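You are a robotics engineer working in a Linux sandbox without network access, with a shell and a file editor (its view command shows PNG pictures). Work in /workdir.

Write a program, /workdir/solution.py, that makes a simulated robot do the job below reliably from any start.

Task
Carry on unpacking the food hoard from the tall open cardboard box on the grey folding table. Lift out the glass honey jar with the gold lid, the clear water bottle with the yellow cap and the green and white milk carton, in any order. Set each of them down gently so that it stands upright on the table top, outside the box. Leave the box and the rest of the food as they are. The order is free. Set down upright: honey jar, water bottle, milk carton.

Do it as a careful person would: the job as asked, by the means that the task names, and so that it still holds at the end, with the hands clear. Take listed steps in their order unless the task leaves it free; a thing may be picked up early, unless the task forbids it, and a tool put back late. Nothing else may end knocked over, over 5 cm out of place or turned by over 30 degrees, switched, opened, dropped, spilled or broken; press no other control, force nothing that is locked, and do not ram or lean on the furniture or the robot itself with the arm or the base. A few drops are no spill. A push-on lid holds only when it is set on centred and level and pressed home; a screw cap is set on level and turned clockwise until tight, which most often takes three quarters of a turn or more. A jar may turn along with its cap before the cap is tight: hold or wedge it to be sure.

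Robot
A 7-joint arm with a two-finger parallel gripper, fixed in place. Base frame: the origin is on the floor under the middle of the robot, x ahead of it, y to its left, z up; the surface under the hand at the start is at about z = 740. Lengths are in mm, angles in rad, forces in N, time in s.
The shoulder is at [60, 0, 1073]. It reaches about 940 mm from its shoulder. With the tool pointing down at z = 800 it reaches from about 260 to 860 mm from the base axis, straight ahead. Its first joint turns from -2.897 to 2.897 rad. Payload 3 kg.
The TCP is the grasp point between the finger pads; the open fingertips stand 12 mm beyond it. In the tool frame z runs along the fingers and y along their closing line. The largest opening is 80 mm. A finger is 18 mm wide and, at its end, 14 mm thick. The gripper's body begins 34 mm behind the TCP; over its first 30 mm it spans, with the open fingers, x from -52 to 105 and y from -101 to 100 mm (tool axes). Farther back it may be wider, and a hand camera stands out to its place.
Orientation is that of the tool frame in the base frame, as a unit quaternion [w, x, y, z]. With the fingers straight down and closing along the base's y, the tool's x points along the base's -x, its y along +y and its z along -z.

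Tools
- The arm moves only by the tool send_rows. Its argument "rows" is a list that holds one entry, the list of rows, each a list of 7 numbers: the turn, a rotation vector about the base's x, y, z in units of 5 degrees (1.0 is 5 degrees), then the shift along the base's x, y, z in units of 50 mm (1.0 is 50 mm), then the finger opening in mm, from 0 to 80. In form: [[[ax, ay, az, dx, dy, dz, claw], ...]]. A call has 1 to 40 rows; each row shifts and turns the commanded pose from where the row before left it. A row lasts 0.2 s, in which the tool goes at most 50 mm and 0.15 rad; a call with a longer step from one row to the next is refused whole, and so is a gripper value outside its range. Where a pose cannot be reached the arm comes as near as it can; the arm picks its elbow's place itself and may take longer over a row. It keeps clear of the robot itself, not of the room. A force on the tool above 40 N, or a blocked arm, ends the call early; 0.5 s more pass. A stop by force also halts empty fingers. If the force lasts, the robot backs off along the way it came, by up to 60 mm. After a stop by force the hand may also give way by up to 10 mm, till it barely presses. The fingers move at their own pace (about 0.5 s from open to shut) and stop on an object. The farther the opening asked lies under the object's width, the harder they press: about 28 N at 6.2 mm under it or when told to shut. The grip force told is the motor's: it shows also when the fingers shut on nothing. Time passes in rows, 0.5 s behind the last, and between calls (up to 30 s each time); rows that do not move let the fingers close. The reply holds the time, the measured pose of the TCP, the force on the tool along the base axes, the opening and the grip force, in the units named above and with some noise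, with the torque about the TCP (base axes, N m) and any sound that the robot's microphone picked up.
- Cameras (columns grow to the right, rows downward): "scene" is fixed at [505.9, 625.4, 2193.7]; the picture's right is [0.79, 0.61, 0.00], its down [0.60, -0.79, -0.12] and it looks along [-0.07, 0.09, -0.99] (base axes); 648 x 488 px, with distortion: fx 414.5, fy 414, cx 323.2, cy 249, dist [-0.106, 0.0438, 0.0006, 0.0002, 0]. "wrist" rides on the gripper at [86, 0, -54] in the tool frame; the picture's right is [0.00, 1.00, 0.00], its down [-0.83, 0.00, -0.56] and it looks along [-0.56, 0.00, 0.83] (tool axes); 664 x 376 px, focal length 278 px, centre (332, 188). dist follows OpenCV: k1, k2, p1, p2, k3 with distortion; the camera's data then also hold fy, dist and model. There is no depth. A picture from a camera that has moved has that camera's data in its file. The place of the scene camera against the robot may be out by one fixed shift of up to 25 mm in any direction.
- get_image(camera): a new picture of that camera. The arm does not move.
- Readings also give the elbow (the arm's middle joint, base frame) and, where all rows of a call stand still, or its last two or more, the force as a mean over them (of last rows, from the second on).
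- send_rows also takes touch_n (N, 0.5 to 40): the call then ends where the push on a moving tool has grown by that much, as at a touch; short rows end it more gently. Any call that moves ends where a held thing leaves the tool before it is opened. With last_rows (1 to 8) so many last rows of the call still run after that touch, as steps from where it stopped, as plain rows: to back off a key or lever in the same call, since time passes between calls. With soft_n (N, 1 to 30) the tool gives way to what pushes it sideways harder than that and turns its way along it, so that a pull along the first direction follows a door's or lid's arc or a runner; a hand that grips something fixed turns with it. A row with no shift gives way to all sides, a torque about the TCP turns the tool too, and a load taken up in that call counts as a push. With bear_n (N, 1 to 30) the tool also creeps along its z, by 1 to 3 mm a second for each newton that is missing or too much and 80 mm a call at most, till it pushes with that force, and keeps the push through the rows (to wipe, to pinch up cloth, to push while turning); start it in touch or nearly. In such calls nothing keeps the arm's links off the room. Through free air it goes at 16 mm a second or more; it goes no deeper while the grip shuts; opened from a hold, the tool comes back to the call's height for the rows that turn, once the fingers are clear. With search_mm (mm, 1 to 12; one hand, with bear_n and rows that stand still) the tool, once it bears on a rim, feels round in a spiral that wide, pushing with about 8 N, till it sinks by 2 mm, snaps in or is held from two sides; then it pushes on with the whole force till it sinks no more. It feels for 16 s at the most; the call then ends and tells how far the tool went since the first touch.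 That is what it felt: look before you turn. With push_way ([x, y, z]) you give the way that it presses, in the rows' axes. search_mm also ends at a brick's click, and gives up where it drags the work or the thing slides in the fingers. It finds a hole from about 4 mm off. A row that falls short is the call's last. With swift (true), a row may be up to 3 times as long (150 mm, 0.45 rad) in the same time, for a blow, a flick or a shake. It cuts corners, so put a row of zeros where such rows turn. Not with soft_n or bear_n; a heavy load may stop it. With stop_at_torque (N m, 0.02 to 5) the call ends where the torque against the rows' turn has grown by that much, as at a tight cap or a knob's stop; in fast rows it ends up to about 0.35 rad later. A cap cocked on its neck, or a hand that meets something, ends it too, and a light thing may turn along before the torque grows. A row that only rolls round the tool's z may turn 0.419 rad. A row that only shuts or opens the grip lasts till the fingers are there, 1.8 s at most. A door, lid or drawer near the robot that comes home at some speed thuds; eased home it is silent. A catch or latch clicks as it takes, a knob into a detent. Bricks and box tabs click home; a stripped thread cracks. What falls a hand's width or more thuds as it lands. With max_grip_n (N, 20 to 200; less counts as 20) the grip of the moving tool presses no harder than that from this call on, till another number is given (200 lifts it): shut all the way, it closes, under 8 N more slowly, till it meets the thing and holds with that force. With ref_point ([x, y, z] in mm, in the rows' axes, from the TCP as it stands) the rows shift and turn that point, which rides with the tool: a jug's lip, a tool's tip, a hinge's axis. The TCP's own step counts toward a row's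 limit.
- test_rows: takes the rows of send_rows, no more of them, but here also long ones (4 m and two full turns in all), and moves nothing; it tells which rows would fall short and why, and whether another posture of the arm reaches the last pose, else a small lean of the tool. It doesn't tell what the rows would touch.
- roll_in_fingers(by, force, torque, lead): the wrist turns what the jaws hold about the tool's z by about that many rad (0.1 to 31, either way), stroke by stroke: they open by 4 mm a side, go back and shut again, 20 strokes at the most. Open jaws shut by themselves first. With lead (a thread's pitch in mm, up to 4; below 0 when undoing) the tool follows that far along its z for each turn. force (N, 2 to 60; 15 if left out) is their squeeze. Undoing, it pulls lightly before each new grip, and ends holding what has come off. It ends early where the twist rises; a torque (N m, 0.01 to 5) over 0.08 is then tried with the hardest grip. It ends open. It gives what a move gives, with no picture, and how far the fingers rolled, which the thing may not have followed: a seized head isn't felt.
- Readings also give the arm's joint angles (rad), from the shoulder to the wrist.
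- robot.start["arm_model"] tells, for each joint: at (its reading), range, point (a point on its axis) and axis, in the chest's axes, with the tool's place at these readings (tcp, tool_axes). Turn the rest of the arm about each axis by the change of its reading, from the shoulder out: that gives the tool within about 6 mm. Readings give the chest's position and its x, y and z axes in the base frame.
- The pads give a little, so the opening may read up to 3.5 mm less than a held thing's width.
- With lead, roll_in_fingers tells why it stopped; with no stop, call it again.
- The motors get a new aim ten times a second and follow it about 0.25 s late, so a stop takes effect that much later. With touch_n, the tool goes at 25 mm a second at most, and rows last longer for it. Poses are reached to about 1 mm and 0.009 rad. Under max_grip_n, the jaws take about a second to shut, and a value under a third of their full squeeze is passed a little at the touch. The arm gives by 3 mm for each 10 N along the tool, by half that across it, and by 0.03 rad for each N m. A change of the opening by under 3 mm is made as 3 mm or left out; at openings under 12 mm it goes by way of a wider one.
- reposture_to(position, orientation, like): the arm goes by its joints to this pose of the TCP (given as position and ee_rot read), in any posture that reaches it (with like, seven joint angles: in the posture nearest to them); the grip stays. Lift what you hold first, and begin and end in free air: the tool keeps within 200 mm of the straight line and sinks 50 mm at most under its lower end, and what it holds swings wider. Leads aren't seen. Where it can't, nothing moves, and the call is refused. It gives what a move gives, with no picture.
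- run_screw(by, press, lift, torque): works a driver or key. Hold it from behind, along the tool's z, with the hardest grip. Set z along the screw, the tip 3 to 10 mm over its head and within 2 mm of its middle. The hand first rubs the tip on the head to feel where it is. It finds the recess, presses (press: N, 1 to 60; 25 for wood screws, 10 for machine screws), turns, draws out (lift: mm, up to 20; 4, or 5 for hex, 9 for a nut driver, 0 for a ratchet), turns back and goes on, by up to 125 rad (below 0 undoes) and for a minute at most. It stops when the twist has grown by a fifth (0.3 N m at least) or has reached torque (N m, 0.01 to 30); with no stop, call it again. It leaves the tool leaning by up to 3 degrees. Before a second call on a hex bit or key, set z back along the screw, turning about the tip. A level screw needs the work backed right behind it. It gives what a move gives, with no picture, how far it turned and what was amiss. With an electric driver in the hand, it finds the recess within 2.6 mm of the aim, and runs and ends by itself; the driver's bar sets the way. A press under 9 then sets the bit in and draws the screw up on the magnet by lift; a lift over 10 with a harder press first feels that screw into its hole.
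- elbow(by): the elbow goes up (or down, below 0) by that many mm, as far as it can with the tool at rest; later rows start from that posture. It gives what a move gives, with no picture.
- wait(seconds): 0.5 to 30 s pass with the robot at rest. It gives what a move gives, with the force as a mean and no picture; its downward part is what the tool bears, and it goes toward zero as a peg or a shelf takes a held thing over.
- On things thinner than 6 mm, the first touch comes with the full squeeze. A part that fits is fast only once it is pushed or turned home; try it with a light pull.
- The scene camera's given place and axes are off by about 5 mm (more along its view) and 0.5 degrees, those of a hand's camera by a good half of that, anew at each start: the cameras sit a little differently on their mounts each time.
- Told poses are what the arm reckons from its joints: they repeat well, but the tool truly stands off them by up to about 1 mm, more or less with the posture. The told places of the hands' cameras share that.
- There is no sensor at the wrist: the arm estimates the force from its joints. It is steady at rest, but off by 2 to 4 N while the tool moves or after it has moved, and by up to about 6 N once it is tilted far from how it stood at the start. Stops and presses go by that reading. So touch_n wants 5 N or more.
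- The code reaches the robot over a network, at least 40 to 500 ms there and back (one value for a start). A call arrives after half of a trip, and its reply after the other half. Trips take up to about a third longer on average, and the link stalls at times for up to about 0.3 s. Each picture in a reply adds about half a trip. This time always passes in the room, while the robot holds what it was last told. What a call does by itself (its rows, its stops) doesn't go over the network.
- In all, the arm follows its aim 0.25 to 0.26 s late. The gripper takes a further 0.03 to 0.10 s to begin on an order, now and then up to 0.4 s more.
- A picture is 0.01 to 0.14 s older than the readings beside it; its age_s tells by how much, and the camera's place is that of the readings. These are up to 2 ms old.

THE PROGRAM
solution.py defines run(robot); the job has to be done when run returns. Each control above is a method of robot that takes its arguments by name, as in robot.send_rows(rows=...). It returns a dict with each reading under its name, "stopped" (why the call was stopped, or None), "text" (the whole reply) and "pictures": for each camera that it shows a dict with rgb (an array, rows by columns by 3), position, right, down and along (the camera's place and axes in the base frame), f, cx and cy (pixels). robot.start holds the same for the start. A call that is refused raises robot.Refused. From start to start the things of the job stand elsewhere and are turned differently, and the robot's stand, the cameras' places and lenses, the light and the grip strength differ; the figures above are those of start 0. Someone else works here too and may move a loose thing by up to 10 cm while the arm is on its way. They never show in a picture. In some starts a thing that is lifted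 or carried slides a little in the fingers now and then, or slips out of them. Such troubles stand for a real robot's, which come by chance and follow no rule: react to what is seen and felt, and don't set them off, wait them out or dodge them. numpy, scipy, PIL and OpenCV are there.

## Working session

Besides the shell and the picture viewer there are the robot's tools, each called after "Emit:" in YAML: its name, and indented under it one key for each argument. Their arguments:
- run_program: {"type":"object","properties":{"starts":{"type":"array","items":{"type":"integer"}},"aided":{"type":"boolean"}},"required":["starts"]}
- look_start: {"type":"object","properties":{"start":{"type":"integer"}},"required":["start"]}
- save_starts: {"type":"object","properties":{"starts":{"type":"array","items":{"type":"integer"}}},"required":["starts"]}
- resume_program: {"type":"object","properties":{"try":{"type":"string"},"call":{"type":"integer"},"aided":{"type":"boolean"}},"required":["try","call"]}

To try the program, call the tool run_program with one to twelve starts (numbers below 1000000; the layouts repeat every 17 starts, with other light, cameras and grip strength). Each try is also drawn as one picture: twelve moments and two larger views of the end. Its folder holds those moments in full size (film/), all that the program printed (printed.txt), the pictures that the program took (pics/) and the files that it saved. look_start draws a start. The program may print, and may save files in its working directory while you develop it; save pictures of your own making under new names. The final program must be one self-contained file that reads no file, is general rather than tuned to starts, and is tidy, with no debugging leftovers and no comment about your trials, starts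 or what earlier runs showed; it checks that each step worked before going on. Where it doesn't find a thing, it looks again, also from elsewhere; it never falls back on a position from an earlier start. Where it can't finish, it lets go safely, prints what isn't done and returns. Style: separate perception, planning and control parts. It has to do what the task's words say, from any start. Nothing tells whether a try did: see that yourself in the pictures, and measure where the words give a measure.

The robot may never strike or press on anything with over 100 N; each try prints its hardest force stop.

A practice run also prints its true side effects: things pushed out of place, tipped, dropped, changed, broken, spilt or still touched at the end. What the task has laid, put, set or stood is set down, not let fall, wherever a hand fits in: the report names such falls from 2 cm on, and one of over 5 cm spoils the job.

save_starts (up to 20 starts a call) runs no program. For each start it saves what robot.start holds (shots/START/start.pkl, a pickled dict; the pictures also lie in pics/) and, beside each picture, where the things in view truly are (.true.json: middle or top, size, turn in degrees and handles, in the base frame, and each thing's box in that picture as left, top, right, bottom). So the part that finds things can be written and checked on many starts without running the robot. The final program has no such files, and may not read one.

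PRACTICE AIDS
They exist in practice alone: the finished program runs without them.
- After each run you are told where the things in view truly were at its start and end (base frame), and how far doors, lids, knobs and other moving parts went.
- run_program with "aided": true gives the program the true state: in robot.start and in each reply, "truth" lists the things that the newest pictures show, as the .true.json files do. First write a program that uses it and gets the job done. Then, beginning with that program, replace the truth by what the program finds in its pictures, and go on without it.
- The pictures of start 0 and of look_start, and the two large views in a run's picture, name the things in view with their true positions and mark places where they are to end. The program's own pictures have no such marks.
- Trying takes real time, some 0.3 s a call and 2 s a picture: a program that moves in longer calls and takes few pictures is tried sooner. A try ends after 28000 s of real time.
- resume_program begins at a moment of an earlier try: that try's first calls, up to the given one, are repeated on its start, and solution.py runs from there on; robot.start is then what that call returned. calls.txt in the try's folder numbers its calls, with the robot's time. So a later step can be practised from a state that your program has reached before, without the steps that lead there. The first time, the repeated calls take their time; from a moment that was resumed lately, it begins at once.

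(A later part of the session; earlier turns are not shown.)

View /tmp/m_scene0.png

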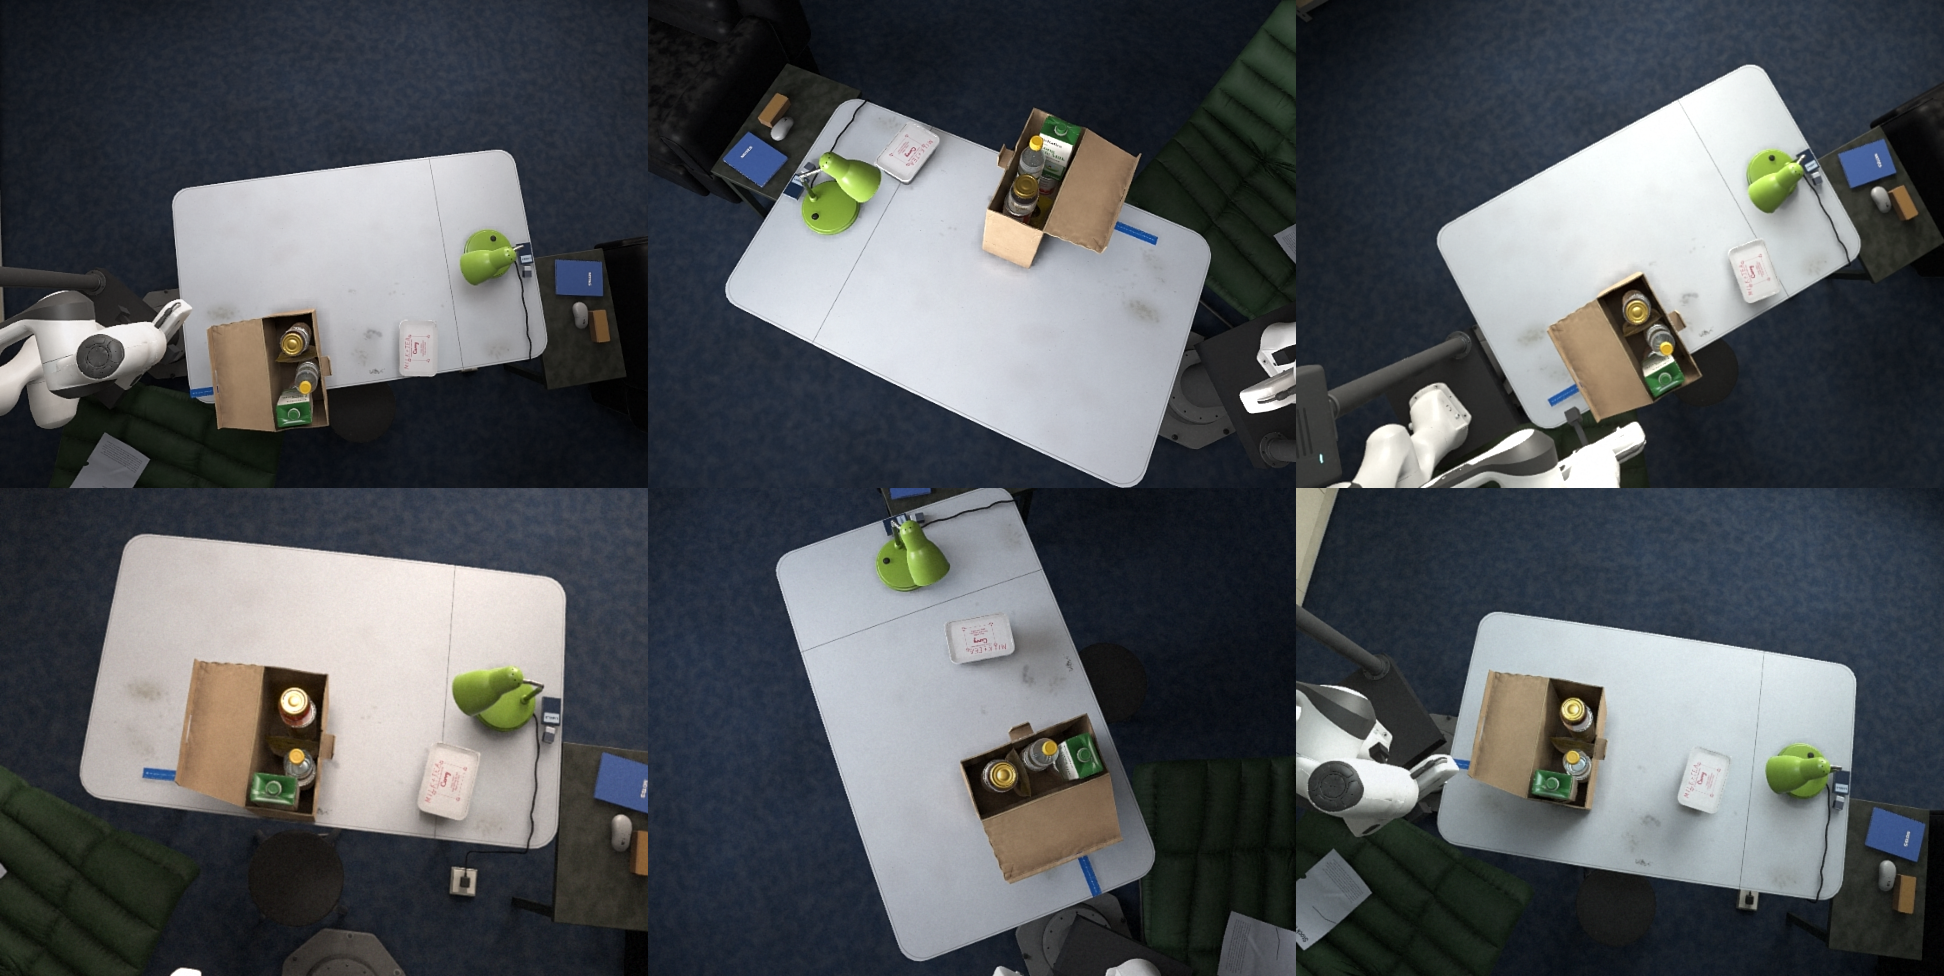

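View /tmp/m_wrist0.png

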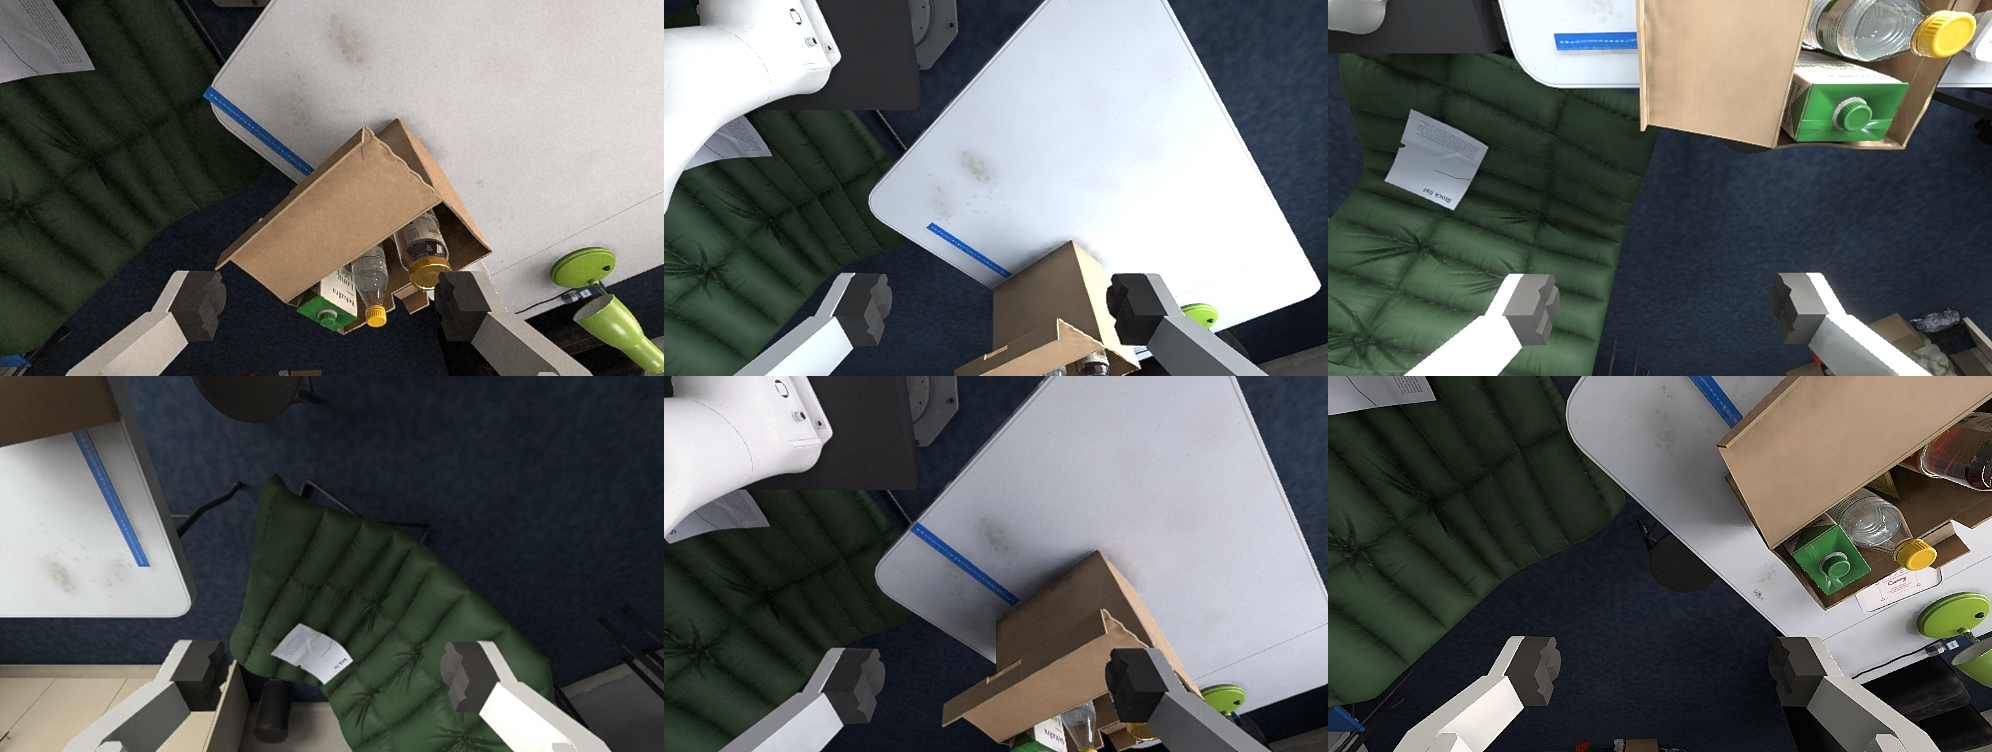

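View /tmp/m_scene1.png

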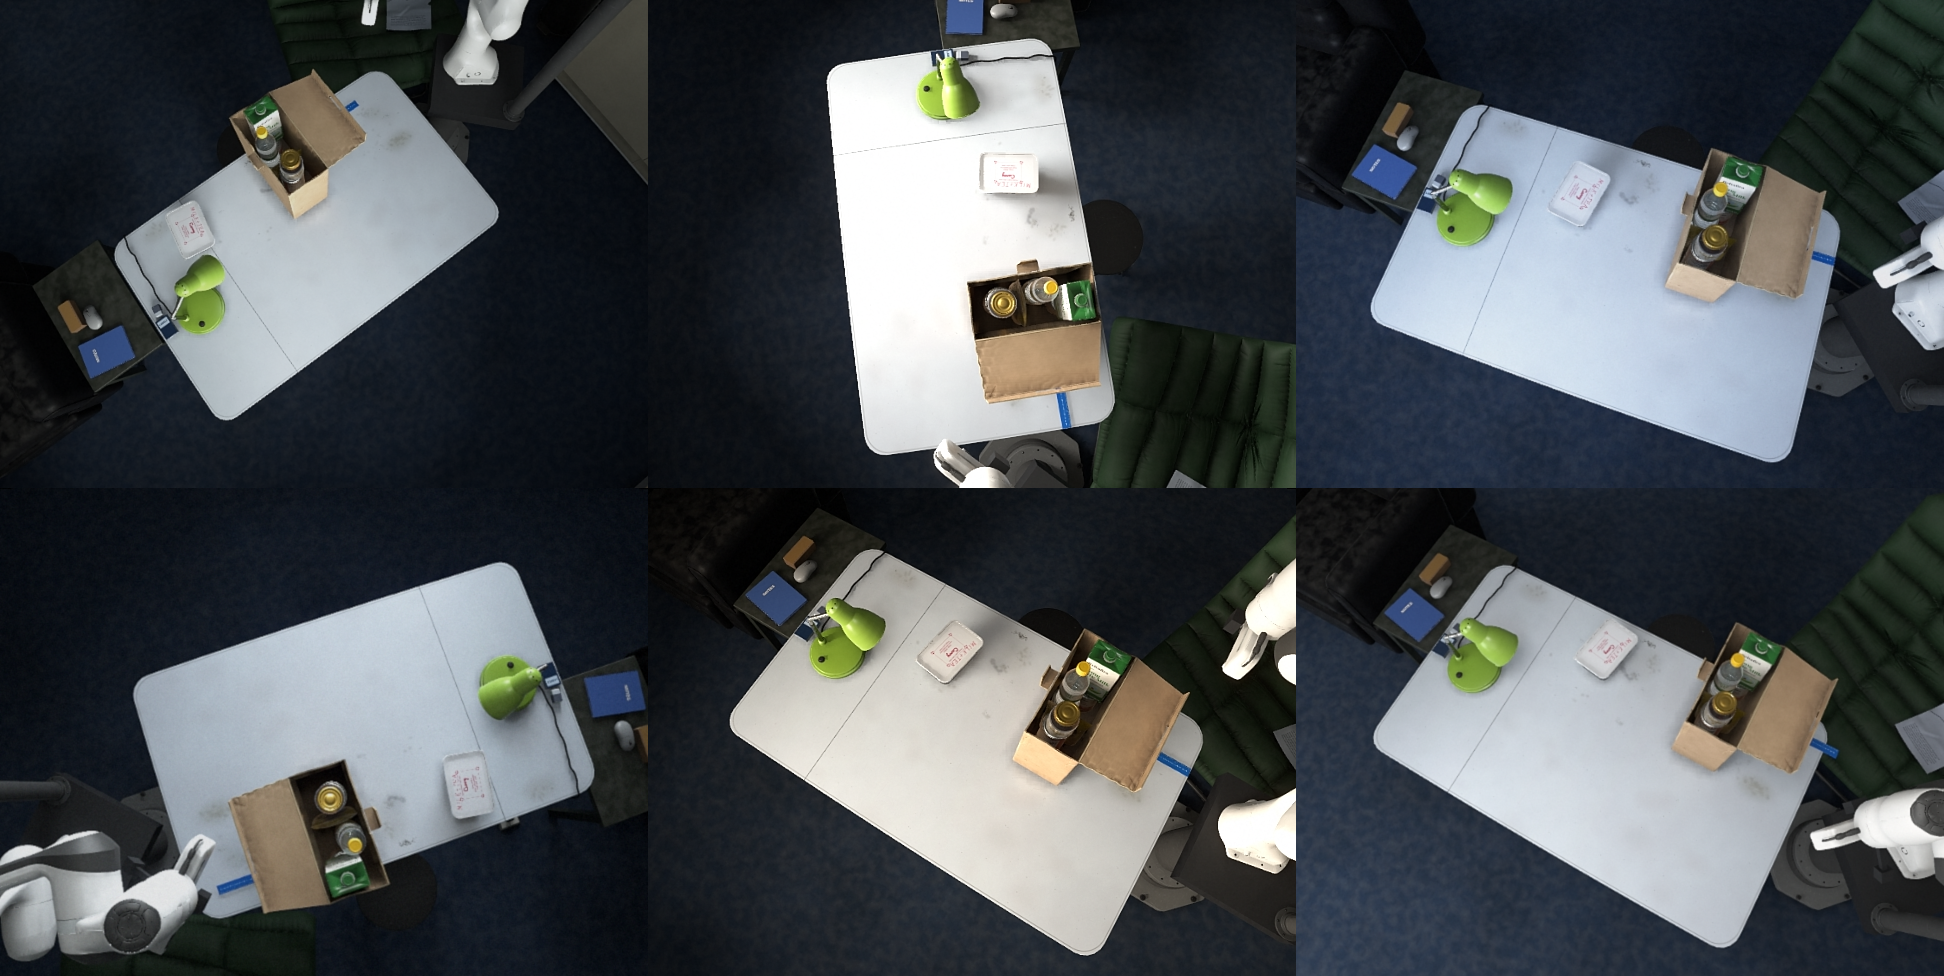

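View /tmp/m_scene2.png

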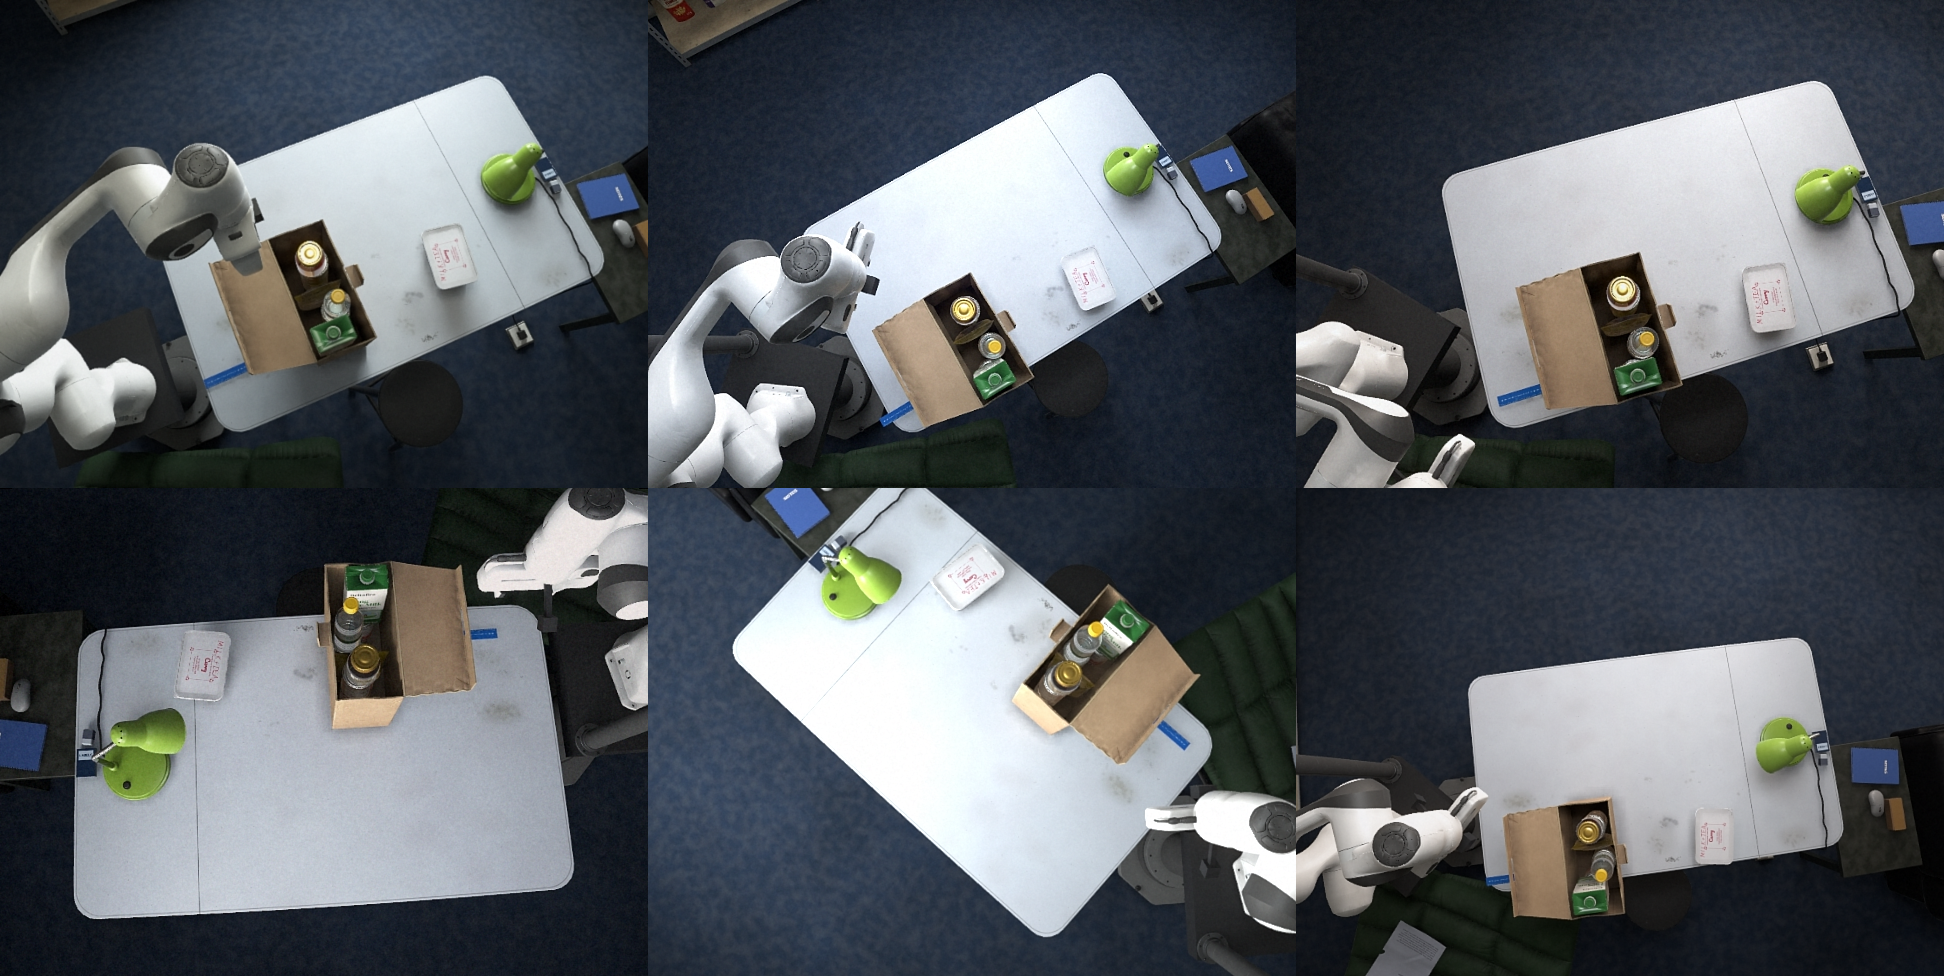

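```bash
mkdir -p /workdir/dev; cd /workdir; cat > dev/explib.py <<'EOF'
import numpy as np, cv2, pickle
from scipy.spatial.transform import Rotation as Rot

def q2R(q):
    return Rot.from_quat([q[1], q[2], q[3], q[0]]).as_matrix()
def R2q(R):
    x,y,z,w = Rot.from_matrix(R).as_quat(); return [w,x,y,z]
def tool_R(az, tilt):
    """tool x (camera side) points along azimuth az; fingers lean toward az by tilt"""
    d = np.array([np.cos(az), np.sin(az), 0.]); up = np.array([0,0,1.])
    z = d*np.sin(tilt) - up*np.cos(tilt); x = d*np.cos(tilt) + up*np.sin(tilt)
    return np.column_stack([x, np.cross(z, x), z])
class Arm:
    def __init__(s, robot):
        s.r = robot; s.last = robot.start; s.claw = 80.
    @property
    def p(s): return np.array(s.last['position'], float)
    @property
    def R(s): return q2R(s.last['ee_rot'])
    def move(s, p, R=None, step=45., claw=None, tail=0, **kw):
        if R is None: R = s.R
        if claw is not None: s.claw = claw
        d = np.array(p, float) - s.p; rv = Rot.from_matrix(R @ s.R.T).as_rotvec()
        n = int(max(1, np.ceil(np.linalg.norm(d)/step), np.ceil(np.linalg.norm(rv)/0.14)))
        row = list(np.degrees(rv)/5/n) + list(d/50/n) + [s.claw]
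        rows = [[float(v) for v in row]]*n + [[0,0,0,0,0,0,s.claw]]*tail
        while rows:
            s.last = s.r.send_rows(rows=[rows[:40]], **kw); rows = rows[40:]
            if s.last['stopped']: break
        l = s.last
        print('move', np.round(p,1), '->', l['position'], 'rot err %.3f'%np.linalg.norm(Rot.from_matrix(R @ s.R.T).as_rotvec()), l['stopped'], 'F', l['wrist_force'], 'T', l['wrist_torque'], l['opening'], l['gripper_force'], l['joint angles'], 't', l['time_s'], list(l.get('pictures',{})))
        return l
    def spin_to(s, p, az, tilt):
        # turn about z the way that lowers joint 7
        x = s.R[:,0]; a0 = np.arctan2(x[1], x[0]); q7 = s.last['joint angles'][6]
        da = (az - a0 + np.pi) % (2*np.pi) - np.pi
        if q7 + da > 2.0: da -= 2*np.pi
        print('da', da, q7)
        p0 = s.p
        s.move((p0+np.array(p))/2, tool_R(a0+da/2, tilt/2))
        s.move(p, tool_R(az, tilt))
def thing(reply, name):
    for t in reply['truth']:
        if t['name']==name: return t
EOF
cat dev/explib.py > solution.py; cat >> solution.py <<'EOF'
def run(robot):
    a = Arm(robot)
    tr = robot.start['truth']
    print(tr if not isinstance(tr, list) else len(tr))
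    jar = np.array(thing(robot.start,'honey jar')['centre']); bot = np.array(thing(robot.start,'water bottle')['centre']); car = np.array(thing(robot.start,'long life milk carton')['centre'])
    a.move([500,0,1250], tool_R(np.pi, 0))
    print(a.last['text'])
    a.move([500,0,1250], tool_R(np.pi/2, 0))
    print(robot.test_rows(rows=[[[0,0,-18,0,0,0,80]]]))
    a.move([500,0,1250], tool_R(np.pi, 0))
    # camera inward, close looks
    for p,t in [([600,0,1200],0),([620,-94,1120],0),([540,-94,1110],-0.5),([600,40,1120],-0.2)]:
        a.move(p, tool_R(np.pi,t)); r = robot.get_image(camera='wrist')
    print(r['text'], r.keys())
    a.move([600,0,1200], tool_R(np.pi,0))
    a.move([600,-20,1200], tool_R(np.pi/2+0.1,0))
    robot.get_image(camera='wrist')
    a.move([600,-20,1200], tool_R(np.pi,0))
    a.move([600,-20,1200], tool_R(np.pi*1.5,0))
    robot.get_image(camera='wrist')
    a.move([550,0,1200], tool_R(0,0.6))
    robot.get_image(camera='wrist')
    a.move([590,-80,1120], tool_R(0,0.6))
    robot.get_image(camera='wrist')
    robot.get_image(camera='scene')
EOF
```

```text
(no output)
```

Emit:
run_program:
  starts: [12]
  aided: true

```text
start 12: the program ran to its end; ended at 29 s after 23 calls; force stops 0; side effects: none; picture: runs/002_start12/film.png
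truly, at the start (base frame, mm): honey jar middle [655.0, 91.0, 1011.0], turned 180.0 degrees; folding table top [890.0, 155.0, 740.0], turned -180.0 degrees; water bottle middle [675.0, -26.0, 960.0], turned 180.0 degrees; long life milk carton middle [635.0, -94.0, 955.0], turned -180.0 degrees; lid middle [655.0, 91.0, 1056.0], turned -180.0 degrees; tuck flap middle [435.0, 28.0, 1047.0], turned to 3.0 degrees (shut 0.0, open 90.0); cardboard box lid middle [508.0, 21.0, 1029.0], turned to 180.1 degrees (shut 0.0, open 180.0); lid middle [675.0, -26.0, 1063.0], turned 180.0 degrees; lid middle [635.0, -94.0, 1054.0], turned -180.0 degrees; locking tongue middle [748.0, 14.0, 1017.0], turned to -6.0 degrees (shut 0.0, open 60.0); locking tab middle [736.0, 14.0, 1001.0], turned to -0.0 degrees (shut 0.0, open 90.0); can of kidney beans middle [661.0, 92.0, 908.0], turned -70.0 degrees; tall cardboard box middle [650.0, 16.0, 885.0], turned -180.0 degrees
truly, at the end (base frame, mm): honey jar middle [655.0, 91.0, 1011.0], turned 180.0 degrees; folding table top [890.0, 155.0, 740.0], turned -180.0 degrees; water bottle middle [675.0, -26.0, 960.0], turned 180.0 degrees; long life milk carton middle [635.0, -94.0, 955.0], turned -180.0 degrees; lid middle [635.0, -94.0, 1054.0], turned -180.0 degrees; lid middle [675.0, -26.0, 1063.0], turned 180.0 degrees; cardboard box lid middle [508.0, 21.0, 1029.0], turned to 180.1 degrees (shut 0.0, open 180.0); lid middle [655.0, 91.0, 1056.0], turned -180.0 degrees; tuck flap middle [435.0, 28.0, 1047.0], turned to 3.0 degrees (shut 0.0, open 90.0); locking tab middle [736.0, 14.0, 1001.0], turned to -0.0 degrees (shut 0.0, open 90.0); locking tongue middle [748.0, 14.0, 1017.0], turned to -6.0 degrees (shut 0.0, open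 60.0); tall cardboard box middle [650.0, 16.0, 885.0], turned -180.0 degrees; can of kidney beans middle [661.0, 92.0, 908.0], turned -70.0 degrees; can of tomatoes middle [635.0, -95.0, 798.0], turned -180.0 degrees; trail meal pouch middle [650.0, 34.0, 838.0], turned 180.0 degrees; can of tomatoes middle [675.0, -26.0, 798.0], turned -180.0 degrees
truly, parts that move: tuck flap turns from 0 (shut) to 90 (open) degrees: 3 at the start, 3 to 3 on the way, 3 at the end; cardboard box lid turns from 0 (shut) to 180 (open) degrees: 180.1 at the start, 180.1 to 180.1 on the way, 180.1 at the end; locking tongue turns from 0 (shut) to 60 (open) degrees: -6 at the start, -6 to -6 on the way, -6 at the end; locking tab turns from 0 (shut) to 90 (open) degrees: -0 at the start, -0 to -0 on the way, -0 at the end
: [[738.0, 41.0, 1001.0]], 'moves': 'turns', 'axis': [0.0, -1.0, 0.0], 'pivot': [724.0, 14.0, 1003.0], 'now': -0.0, 'shut_open': [0.0, 90.0]}, {'name': 'can of kidney beans', 'centre': [661.0, 92.0, 908.0], 'size': [75.0, 75.0, 110.0], 'yaw': -70.0, 'tilt': 0, 'foot_top_z': [853.0, 963.0]}, {'name': 'tall cardboard box', 'centre': [650.0, 16.0, 885.0], 'size': [148.0, 312.0, 290.0], 'yaw': -180.0, 'tilt': 0, 'foot_top_z': [740.0, 1030.0]}], 'pictures': {}}
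move [ 500    0 1250] -> [499.5, 0.7, 1250.0] rot err 0.012 None F [0.9, -0.1, 0.8] T [-0.02, 0.04, -0.13] 80.0 0.0 [0.138, -0.375, -0.108, 2.004, -0.042, 1.504, 0.03] t 7.3 []
move [ 600    0 1200] -> [599.9, -1.0, 1199.9] rot err 0.007 None F [1.5, 0.0, 0.9] T [-0.08, 0.12, -0.03] 80.0 0.0 [0.131, -0.07, -0.127, 1.817, -0.007, 1.398, 0.007] t 8.5 []
move [ 620  -94 1120] -> [620.4, -94.0, 1119.6] rot err 0.003 None F [0.7, 1.3, -0.6] T [-0.19, 0.04, -0.05] 80.0 0.0 [0.044, 0.03, -0.213, 1.906, 0.009, 1.204, -0.173] t 9.7 []
move [ 540  -94 1110] -> [539.7, -94.0, 1110.1] rot err 0.002 None F [-1.3, 1.2, -0.6] T [-0.17, -0.2, -0.11] 80.0 0.0 [0.054, -0.428, -0.26, 2.573, -0.017, 0.492, -0.197] t 11.4 []
move [ 600   40 1120] -> [600.8, 39.3, 1120.4] rot err 0.007 None F [-0.2, 0.6, 0.6] T [-0.13, 0.02, 0.09] 80.0 0.1 [0.124, -0.152, -0.045, 2.169, -0.033, 0.929, 0.101] t 13.7 []
taken dict_keys(['stopped', 'text', 'taken', 'truth', 'pictures'])
move [ 600    0 1200] -> [600.4, 1.2, 1200.0] rot err 0.003 None F [1.2, 0.4, -1.3] T [-0.12, 0.16, 0.01] 80.0 0.1 [0.094, -0.072, -0.087, 1.82, -0.007, 1.393, 0.009] t 15.7 []
move [ 600  -20 1200] -> [599.8, -19.1, 1200.5] rot err 0.007 None F [0.9, 0.8, 0.2] T [-0.1, 0.02, 0.01] 80.0 0.0 [0.031, -0.073, -0.061, 1.822, -0.012, 1.391, 1.442] t 18.4 []
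move [ 600  -20 1200] -> [599.2, -20.6, 1200.4] rot err 0.003 None F [1.1, 0.4, 0.5] T [-0.13, 0.06, -0.01] 80.0 0.1 [0.065, -0.073, -0.099, 1.82, -0.005, 1.395, -0.037] t 21.3 []
move [ 600  -20 1200] -> [601.2, -19.2, 1199.9] rot err 0.003 None F [-0.9, -0.7, -1.0] T [-0.04, -0.08, 0.12] 80.0 0.1 [0.101, -0.068, -0.131, 1.817, -0.009, 1.393, -1.6] t 24.3 []
move [ 550    0 1200] -> [549.2, -0.6, 1199.7] rot err 0.008 None F [-1.3, 0.1, 1.0] T [-0.1, -0.12, -0.05] 80.0 0.1 [0.326, -0.552, -0.302, 2.477, -0.295, 0.602, -2.932] t 27.3 []
move [ 590  -80 1120] -> [590.4, -79.6, 1120.2] rot err 0.011 None F [-1.2, 1.9, 0.2] T [-0.31, -0.13, -0.07] 80.0 0.1 [0.403, -0.344, -0.567, 2.48, -0.199, 0.37, -3.159] t 28.6 []
```

```bash
cd /workdir; ls runs/002_start12 runs/002_start12/*/; cat runs/002_start12/calls.txt | cut -c1-200 | head -8; head -c 2500 runs/002_start12/printed.txt | cut -c1-900; python3 -c "
import cv2,glob,numpy as np
f=sorted(glob.glob('runs/002_start12/pics/*wrist.png')); print(f)
ims=[cv2.imread(x) for x in f][-8:]
cv2.imwrite('/tmp/a.png',np.vstack([np.hstack(ims[i:i+2]) for i in range(0,8,2)]))
"
```

```text
runs/002_start12:
calls.txt
film
film.png
pics
printed.txt
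solution.py

runs/002_start12/film/:
00_0s.png
01_7s.png
02_7s.png
03_14s.png
04_14s.png
05_21s.png
06_21s.png
07_27s.png
08_27s.png
09_29s.png
10_29s.png
11_29s.png

runs/002_start12/pics/:
000_scene.json
000_scene.png
000_wrist.json
000_wrist.png
007_wrist.json
007_wrist.png
009_wrist.json
009_wrist.png
011_wrist.json
011_wrist.png
014_wrist.json
014_wrist.png
017_wrist.json
017_wrist.png
021_wrist.json
021_wrist.png
024_wrist.json
024_wrist.png
026_wrist.json
026_wrist.png
027_scene.json
027_scene.png
1 1.4 s send_rows
2 4.3 s send_rows
3 4.4 s test_rows
4 7.3 s send_rows
5 8.5 s send_rows
6 8.6 s get_image
7 9.7 s send_rows
8 9.8 s get_image
13
move [ 500    0 1250] -> [499.5, 0.3, 1249.6] rot err 0.003 None F [1.0, 0.9, -0.5] T [-0.15, 0.17, -0.03] 80.0 0.0 [0.157, -0.372, -0.127, 2.0, -0.044, 1.511, 0.038] t 1.4 []
time_s: 1.4
position: [499.5, 0.3, 1249.6]
ee_rot: [0.0, -0.001, 1.0, 0.001]
wrist_force: [1.0, 0.9, -0.5]
wrist_torque: [-0.15, 0.17, -0.03]
opening: 80.0
gripper_force: 0.0
joint angles: [0.157, -0.372, -0.127, 2.0, -0.044, 1.511, 0.038]
elbow: [24.0, -15.8, 1397.0]
joints allow a turn about the tool's z of: [2.094, -4.712]
chest position: [0.0, -0.2, 1073.0]
chest axes: [[1.0, 0.0, 0.0], [0.0, 1.0, 0.0], [0.0, 0.0, 1.0]]
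move [ 500    0 1250] -> [499.6, -0.1, 1249.9] rot err 0.009 None F [0.0, 1.2, -1.0] T [-0.19, 0.03, -0.03] 80.0 0.0 [-0.089, -0.37, 0.07, 2.0, 0.028, 1.508, 1.555] t 4.3 []
{'stopped': None, 'text': 'every row is in reach', 'every row is in reach': '', 'truth': [{'name': 'honey jar', 'centre': [655.0, 91.0, 1011.0], 'size': [70.0, 70.0, 96.0], 'yaw': 180.0, 'tilt': 0, 'foot_top_z': [963.0, 1059.0]}, {'name': 'folding table', 'top': [890.0, 155.0, 740.0], 'size': [1180.0, 700.0], 'yaw': -180.0}, {'name': 'water bottle', 'centre': [675.0, -26.0, 960.0], 'size': [64.0, 64.0, 213.0], 'yaw': 180.0, 'tilt': 0, 'foot_top_z': [853.0, 1066.0]}, {'name': 'long life milk carton', 'centre': [635.0, -94.0, 955.0], 'size': [90.0, 61.0, 203.0], 'yaw': -180.0, 'tilt': 0, 'foot_top_z': [853.0, 1056.0]}, {'name': 'tuck flap', 'centre': [435.0, 28.0, 1047.0], 'moves': 'turns', 'axis': [0.0, -1.0, 0.0], 'pivot': [438.0, 16.0, 1030.0], 'now': 3.0, 'shut_open': [0.0, 90.0]}, {'name': 'cardboard box lid', 'centre': [508.0, 21.0, 1029.0], 'handles': [[458.0, 164.0, 1028.0]], 'move
['runs/002_start12/pics/000_wrist.png', 'runs/002_start12/pics/007_wrist.png', 'runs/002_start12/pics/009_wrist.png', 'runs/002_start12/pics/011_wrist.png', 'runs/002_start12/pics/014_wrist.png', 'runs/002_start12/pics/017_wrist.png', 'runs/002_start12/pics/021_wrist.png', 'runs/002_start12/pics/024_wrist.png', 'runs/002_start12/pics/026_wrist.png']
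```

View /tmp/a.png

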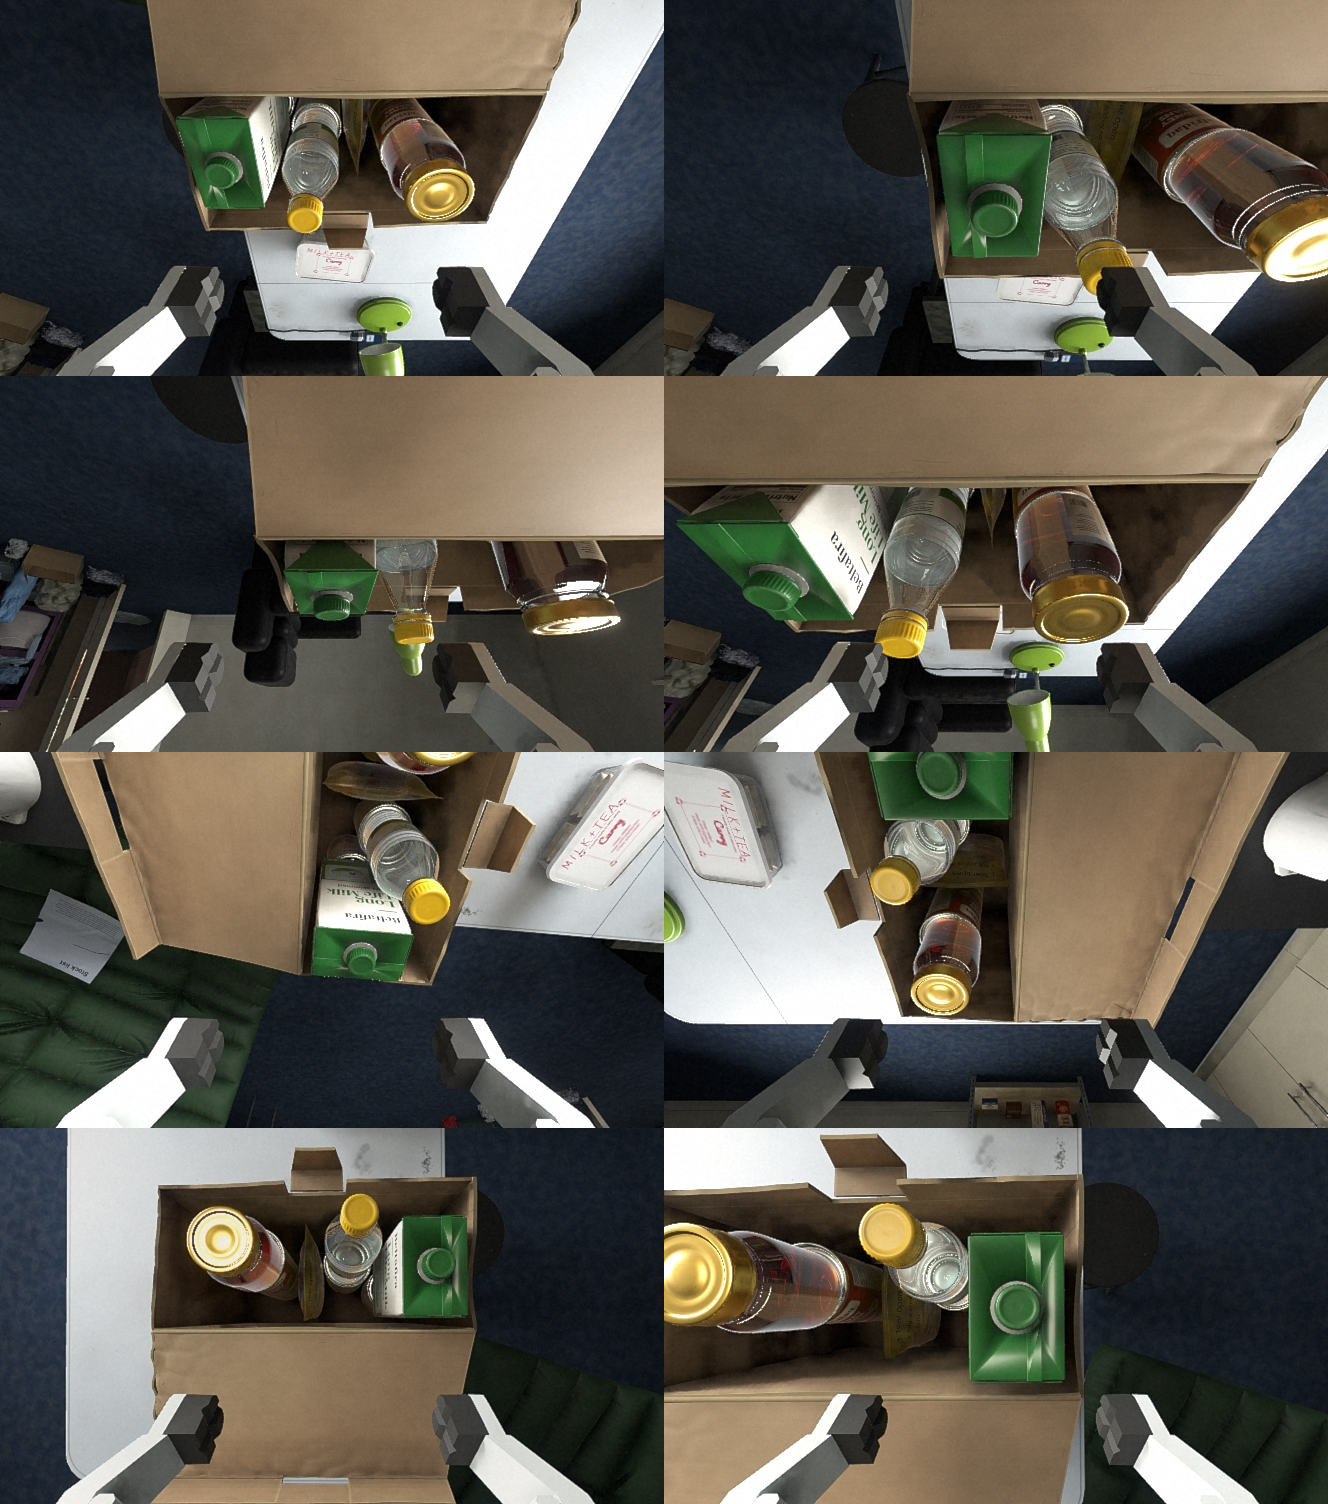

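View /workdir/runs/002_start12/film.png

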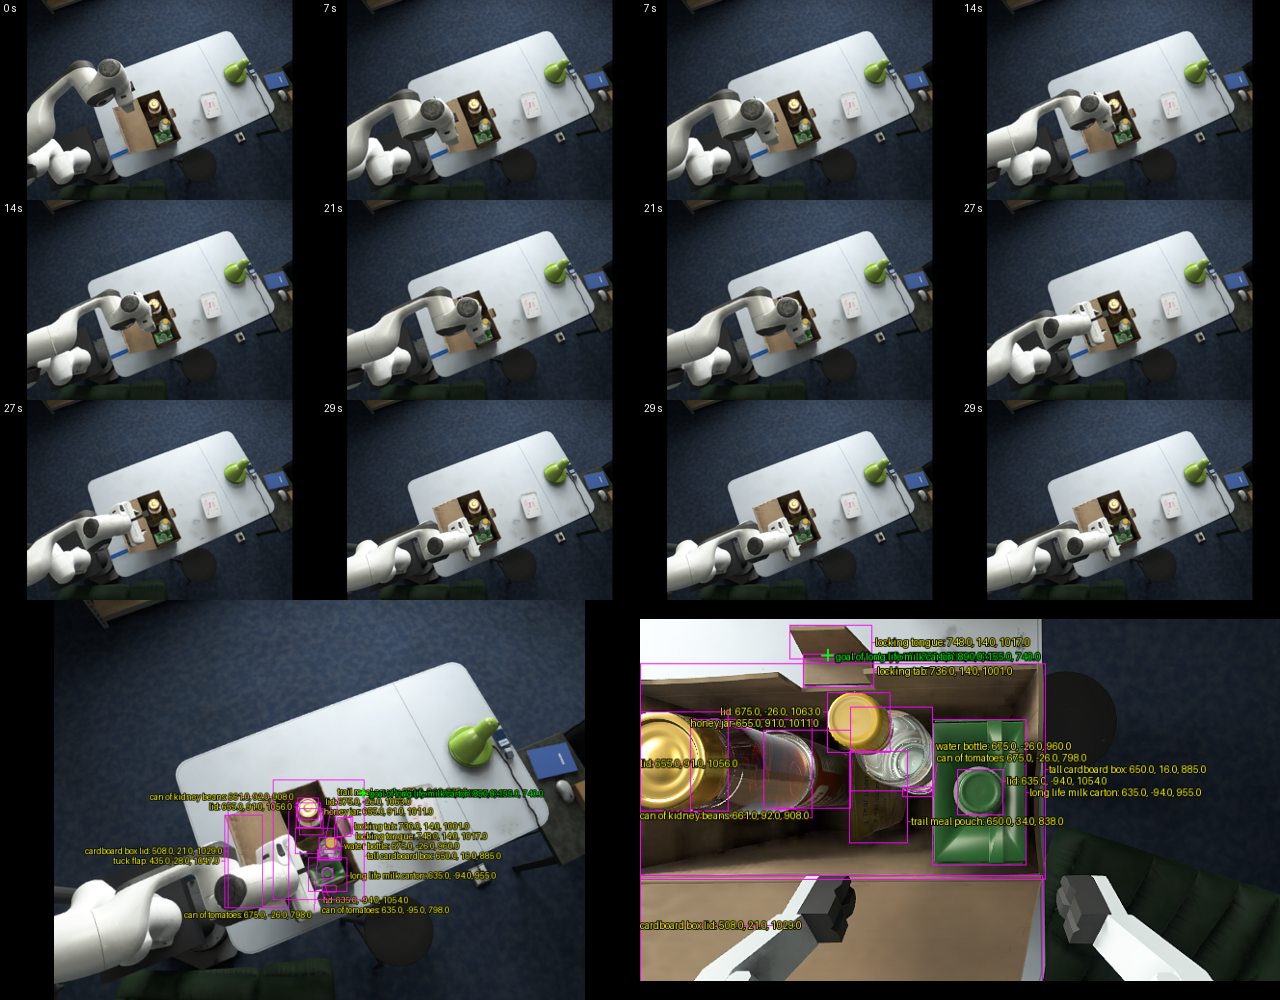

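```bash
cd /workdir; cat > dev/cam.py <<'EOF'
import json, numpy as np, cv2
def load(p):
    p=p.replace('.png','')
    d=json.load(open(p+'.json')); d['rgb']=cv2.imread(p+'.png')[:,:,::-1].copy(); return d
def ray(c,u,v):
    d=np.array(c['along'])+np.array(c['right'])*(u-c['cx'])/c['f']+np.array(c['down'])*(v-c['cy'])/c['f']; return np.array(c['position']),d/np.linalg.norm(d)
def tri(obs):
    A=np.zeros((3,3));b=np.zeros(3)
    for c,u,v in obs:
        o,d=ray(c,u,v);M=np.eye(3)-np.outer(d,d);A+=M;b+=M@o
    return np.linalg.solve(A,b)
def onz(c,u,v,z):
    o,d=ray(c,u,v);return o+d*(z-o[2])/d[2]
EOF
python3 -c "
import sys; sys.path.insert(0,'dev')
from cam import *
P='runs/002_start12/pics/'
a,b,c=load(P+'024_wrist'),load(P+'026_wrist'),load(P+'009_wrist')
print(a['position'],b['position'],c['position'])
for n,pa,pb,pc in [('c1',(403,88),(305,105),(376,256)),('c2',(467,88),(399,105),(287,256)),('c3',(468,189),(400,254),(273,134)),('c4',(403,189),(306,253),(384,135))]:
    print(n,tri([(a,*pa),(b,*pb)]),tri([(a,*pa),(b,*pb),(c,*pc)]))
print('rim',tri([(a,476,50),(b,417,48)]),tri([(a,474,200),(b,418,267)]))
im=cv2.imread(P+'026_wrist.png'); im2=cv2.imread(P+'011_wrist.png');im3=cv2.imread(P+'027_scene.png')
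cv2.imwrite('/tmp/a.png',np.hstack([cv2.resize(im[30:300,180:450],(810,810),interpolation=cv2.INTER_CUBIC),cv2.resize(im3[180:400,160:380],(810,810),interpolation=cv2.INTER_CUBIC)]))
"
```

```text
[589.8, -0.5, 1294.0] [631.5, -81.3, 1213.7] [534.8, -94.5, 1173.7]
c1 [ 681.82117551  -64.1971223  1045.72909449] [ 682.93502369  -64.28150067 1041.39609593]
c2 [ 680.66043787 -120.27776585 1048.56782607] [ 683.58467861 -124.27409601 1039.79044758]
c3 [ 591.58855953 -120.67094942 1048.26428526] [ 590.92752165 -122.88910126 1043.76080753]
c4 [ 591.56688619  -64.23534237 1044.37575478] [ 591.61059859  -65.6621789  1041.4113437 ]
rim [ 721.37795048 -135.40932471 1034.85879599] [ 580.54063764 -134.65343102 1033.56052525]
```

View /tmp/a.png

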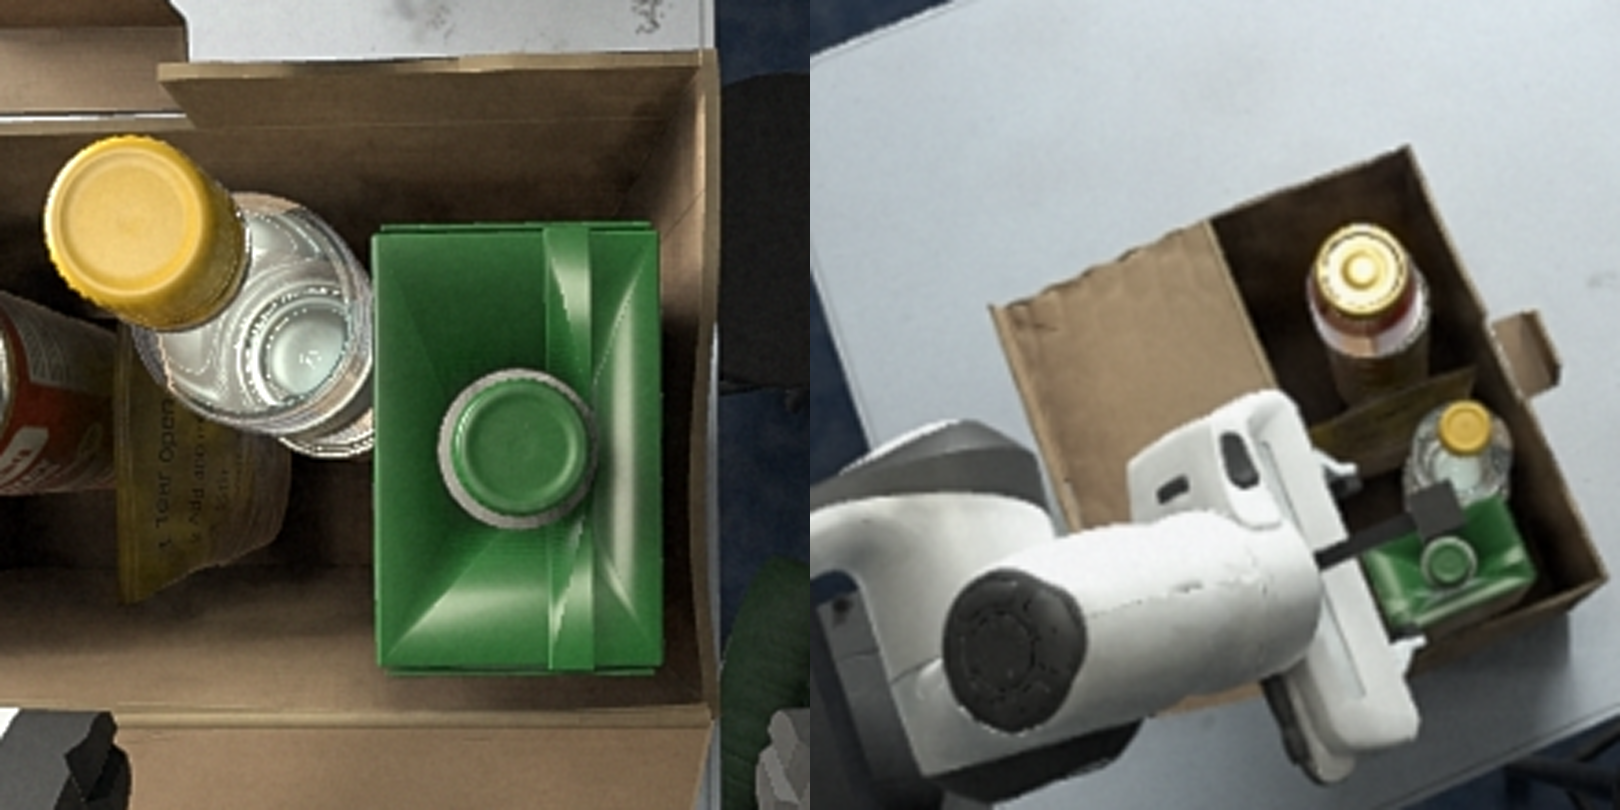

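Emit:
save_starts:
  starts: [17,18,19,20,21,22,23,24,25,26,27,28,29,30,31,32,33,34,35,36]

```text
shots/17: start.pkl, pics/000_scene.true.json, pics/000_wrist.true.json
shots/18: start.pkl, pics/000_scene.true.json, pics/000_wrist.true.json
shots/19: start.pkl, pics/000_scene.true.json, pics/000_wrist.true.json
shots/20: start.pkl, pics/000_scene.true.json, pics/000_wrist.true.json
shots/21: start.pkl, pics/000_scene.true.json, pics/000_wrist.true.json
shots/22: start.pkl, pics/000_scene.true.json, pics/000_wrist.true.json
shots/23: start.pkl, pics/000_scene.true.json, pics/000_wrist.true.json
shots/24: start.pkl, pics/000_scene.true.json, pics/000_wrist.true.json
shots/25: start.pkl, pics/000_scene.true.json, pics/000_wrist.true.json
shots/26: start.pkl, pics/000_scene.true.json, pics/000_wrist.true.json
shots/27: start.pkl, pics/000_scene.true.json, pics/000_wrist.true.json
shots/28: start.pkl, pics/000_scene.true.json, pics/000_wrist.true.json
shots/29: start.pkl, pics/000_scene.true.json, pics/000_wrist.true.json
shots/30: start.pkl, pics/000_scene.true.json, pics/000_wrist.true.json
shots/31: start.pkl, pics/000_scene.true.json, pics/000_wrist.true.json
shots/32: start.pkl, pics/000_scene.true.json, pics/000_wrist.true.json
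shots/33: start.pkl, pics/000_scene.true.json, pics/000_wrist.true.json
shots/34: start.pkl, pics/000_scene.true.json, pics/000_wrist.true.json
shots/35: start.pkl, pics/000_scene.true.json, pics/000_wrist.true.json
shots/36: start.pkl, pics/000_scene.true.json, pics/000_wrist.true.json
```

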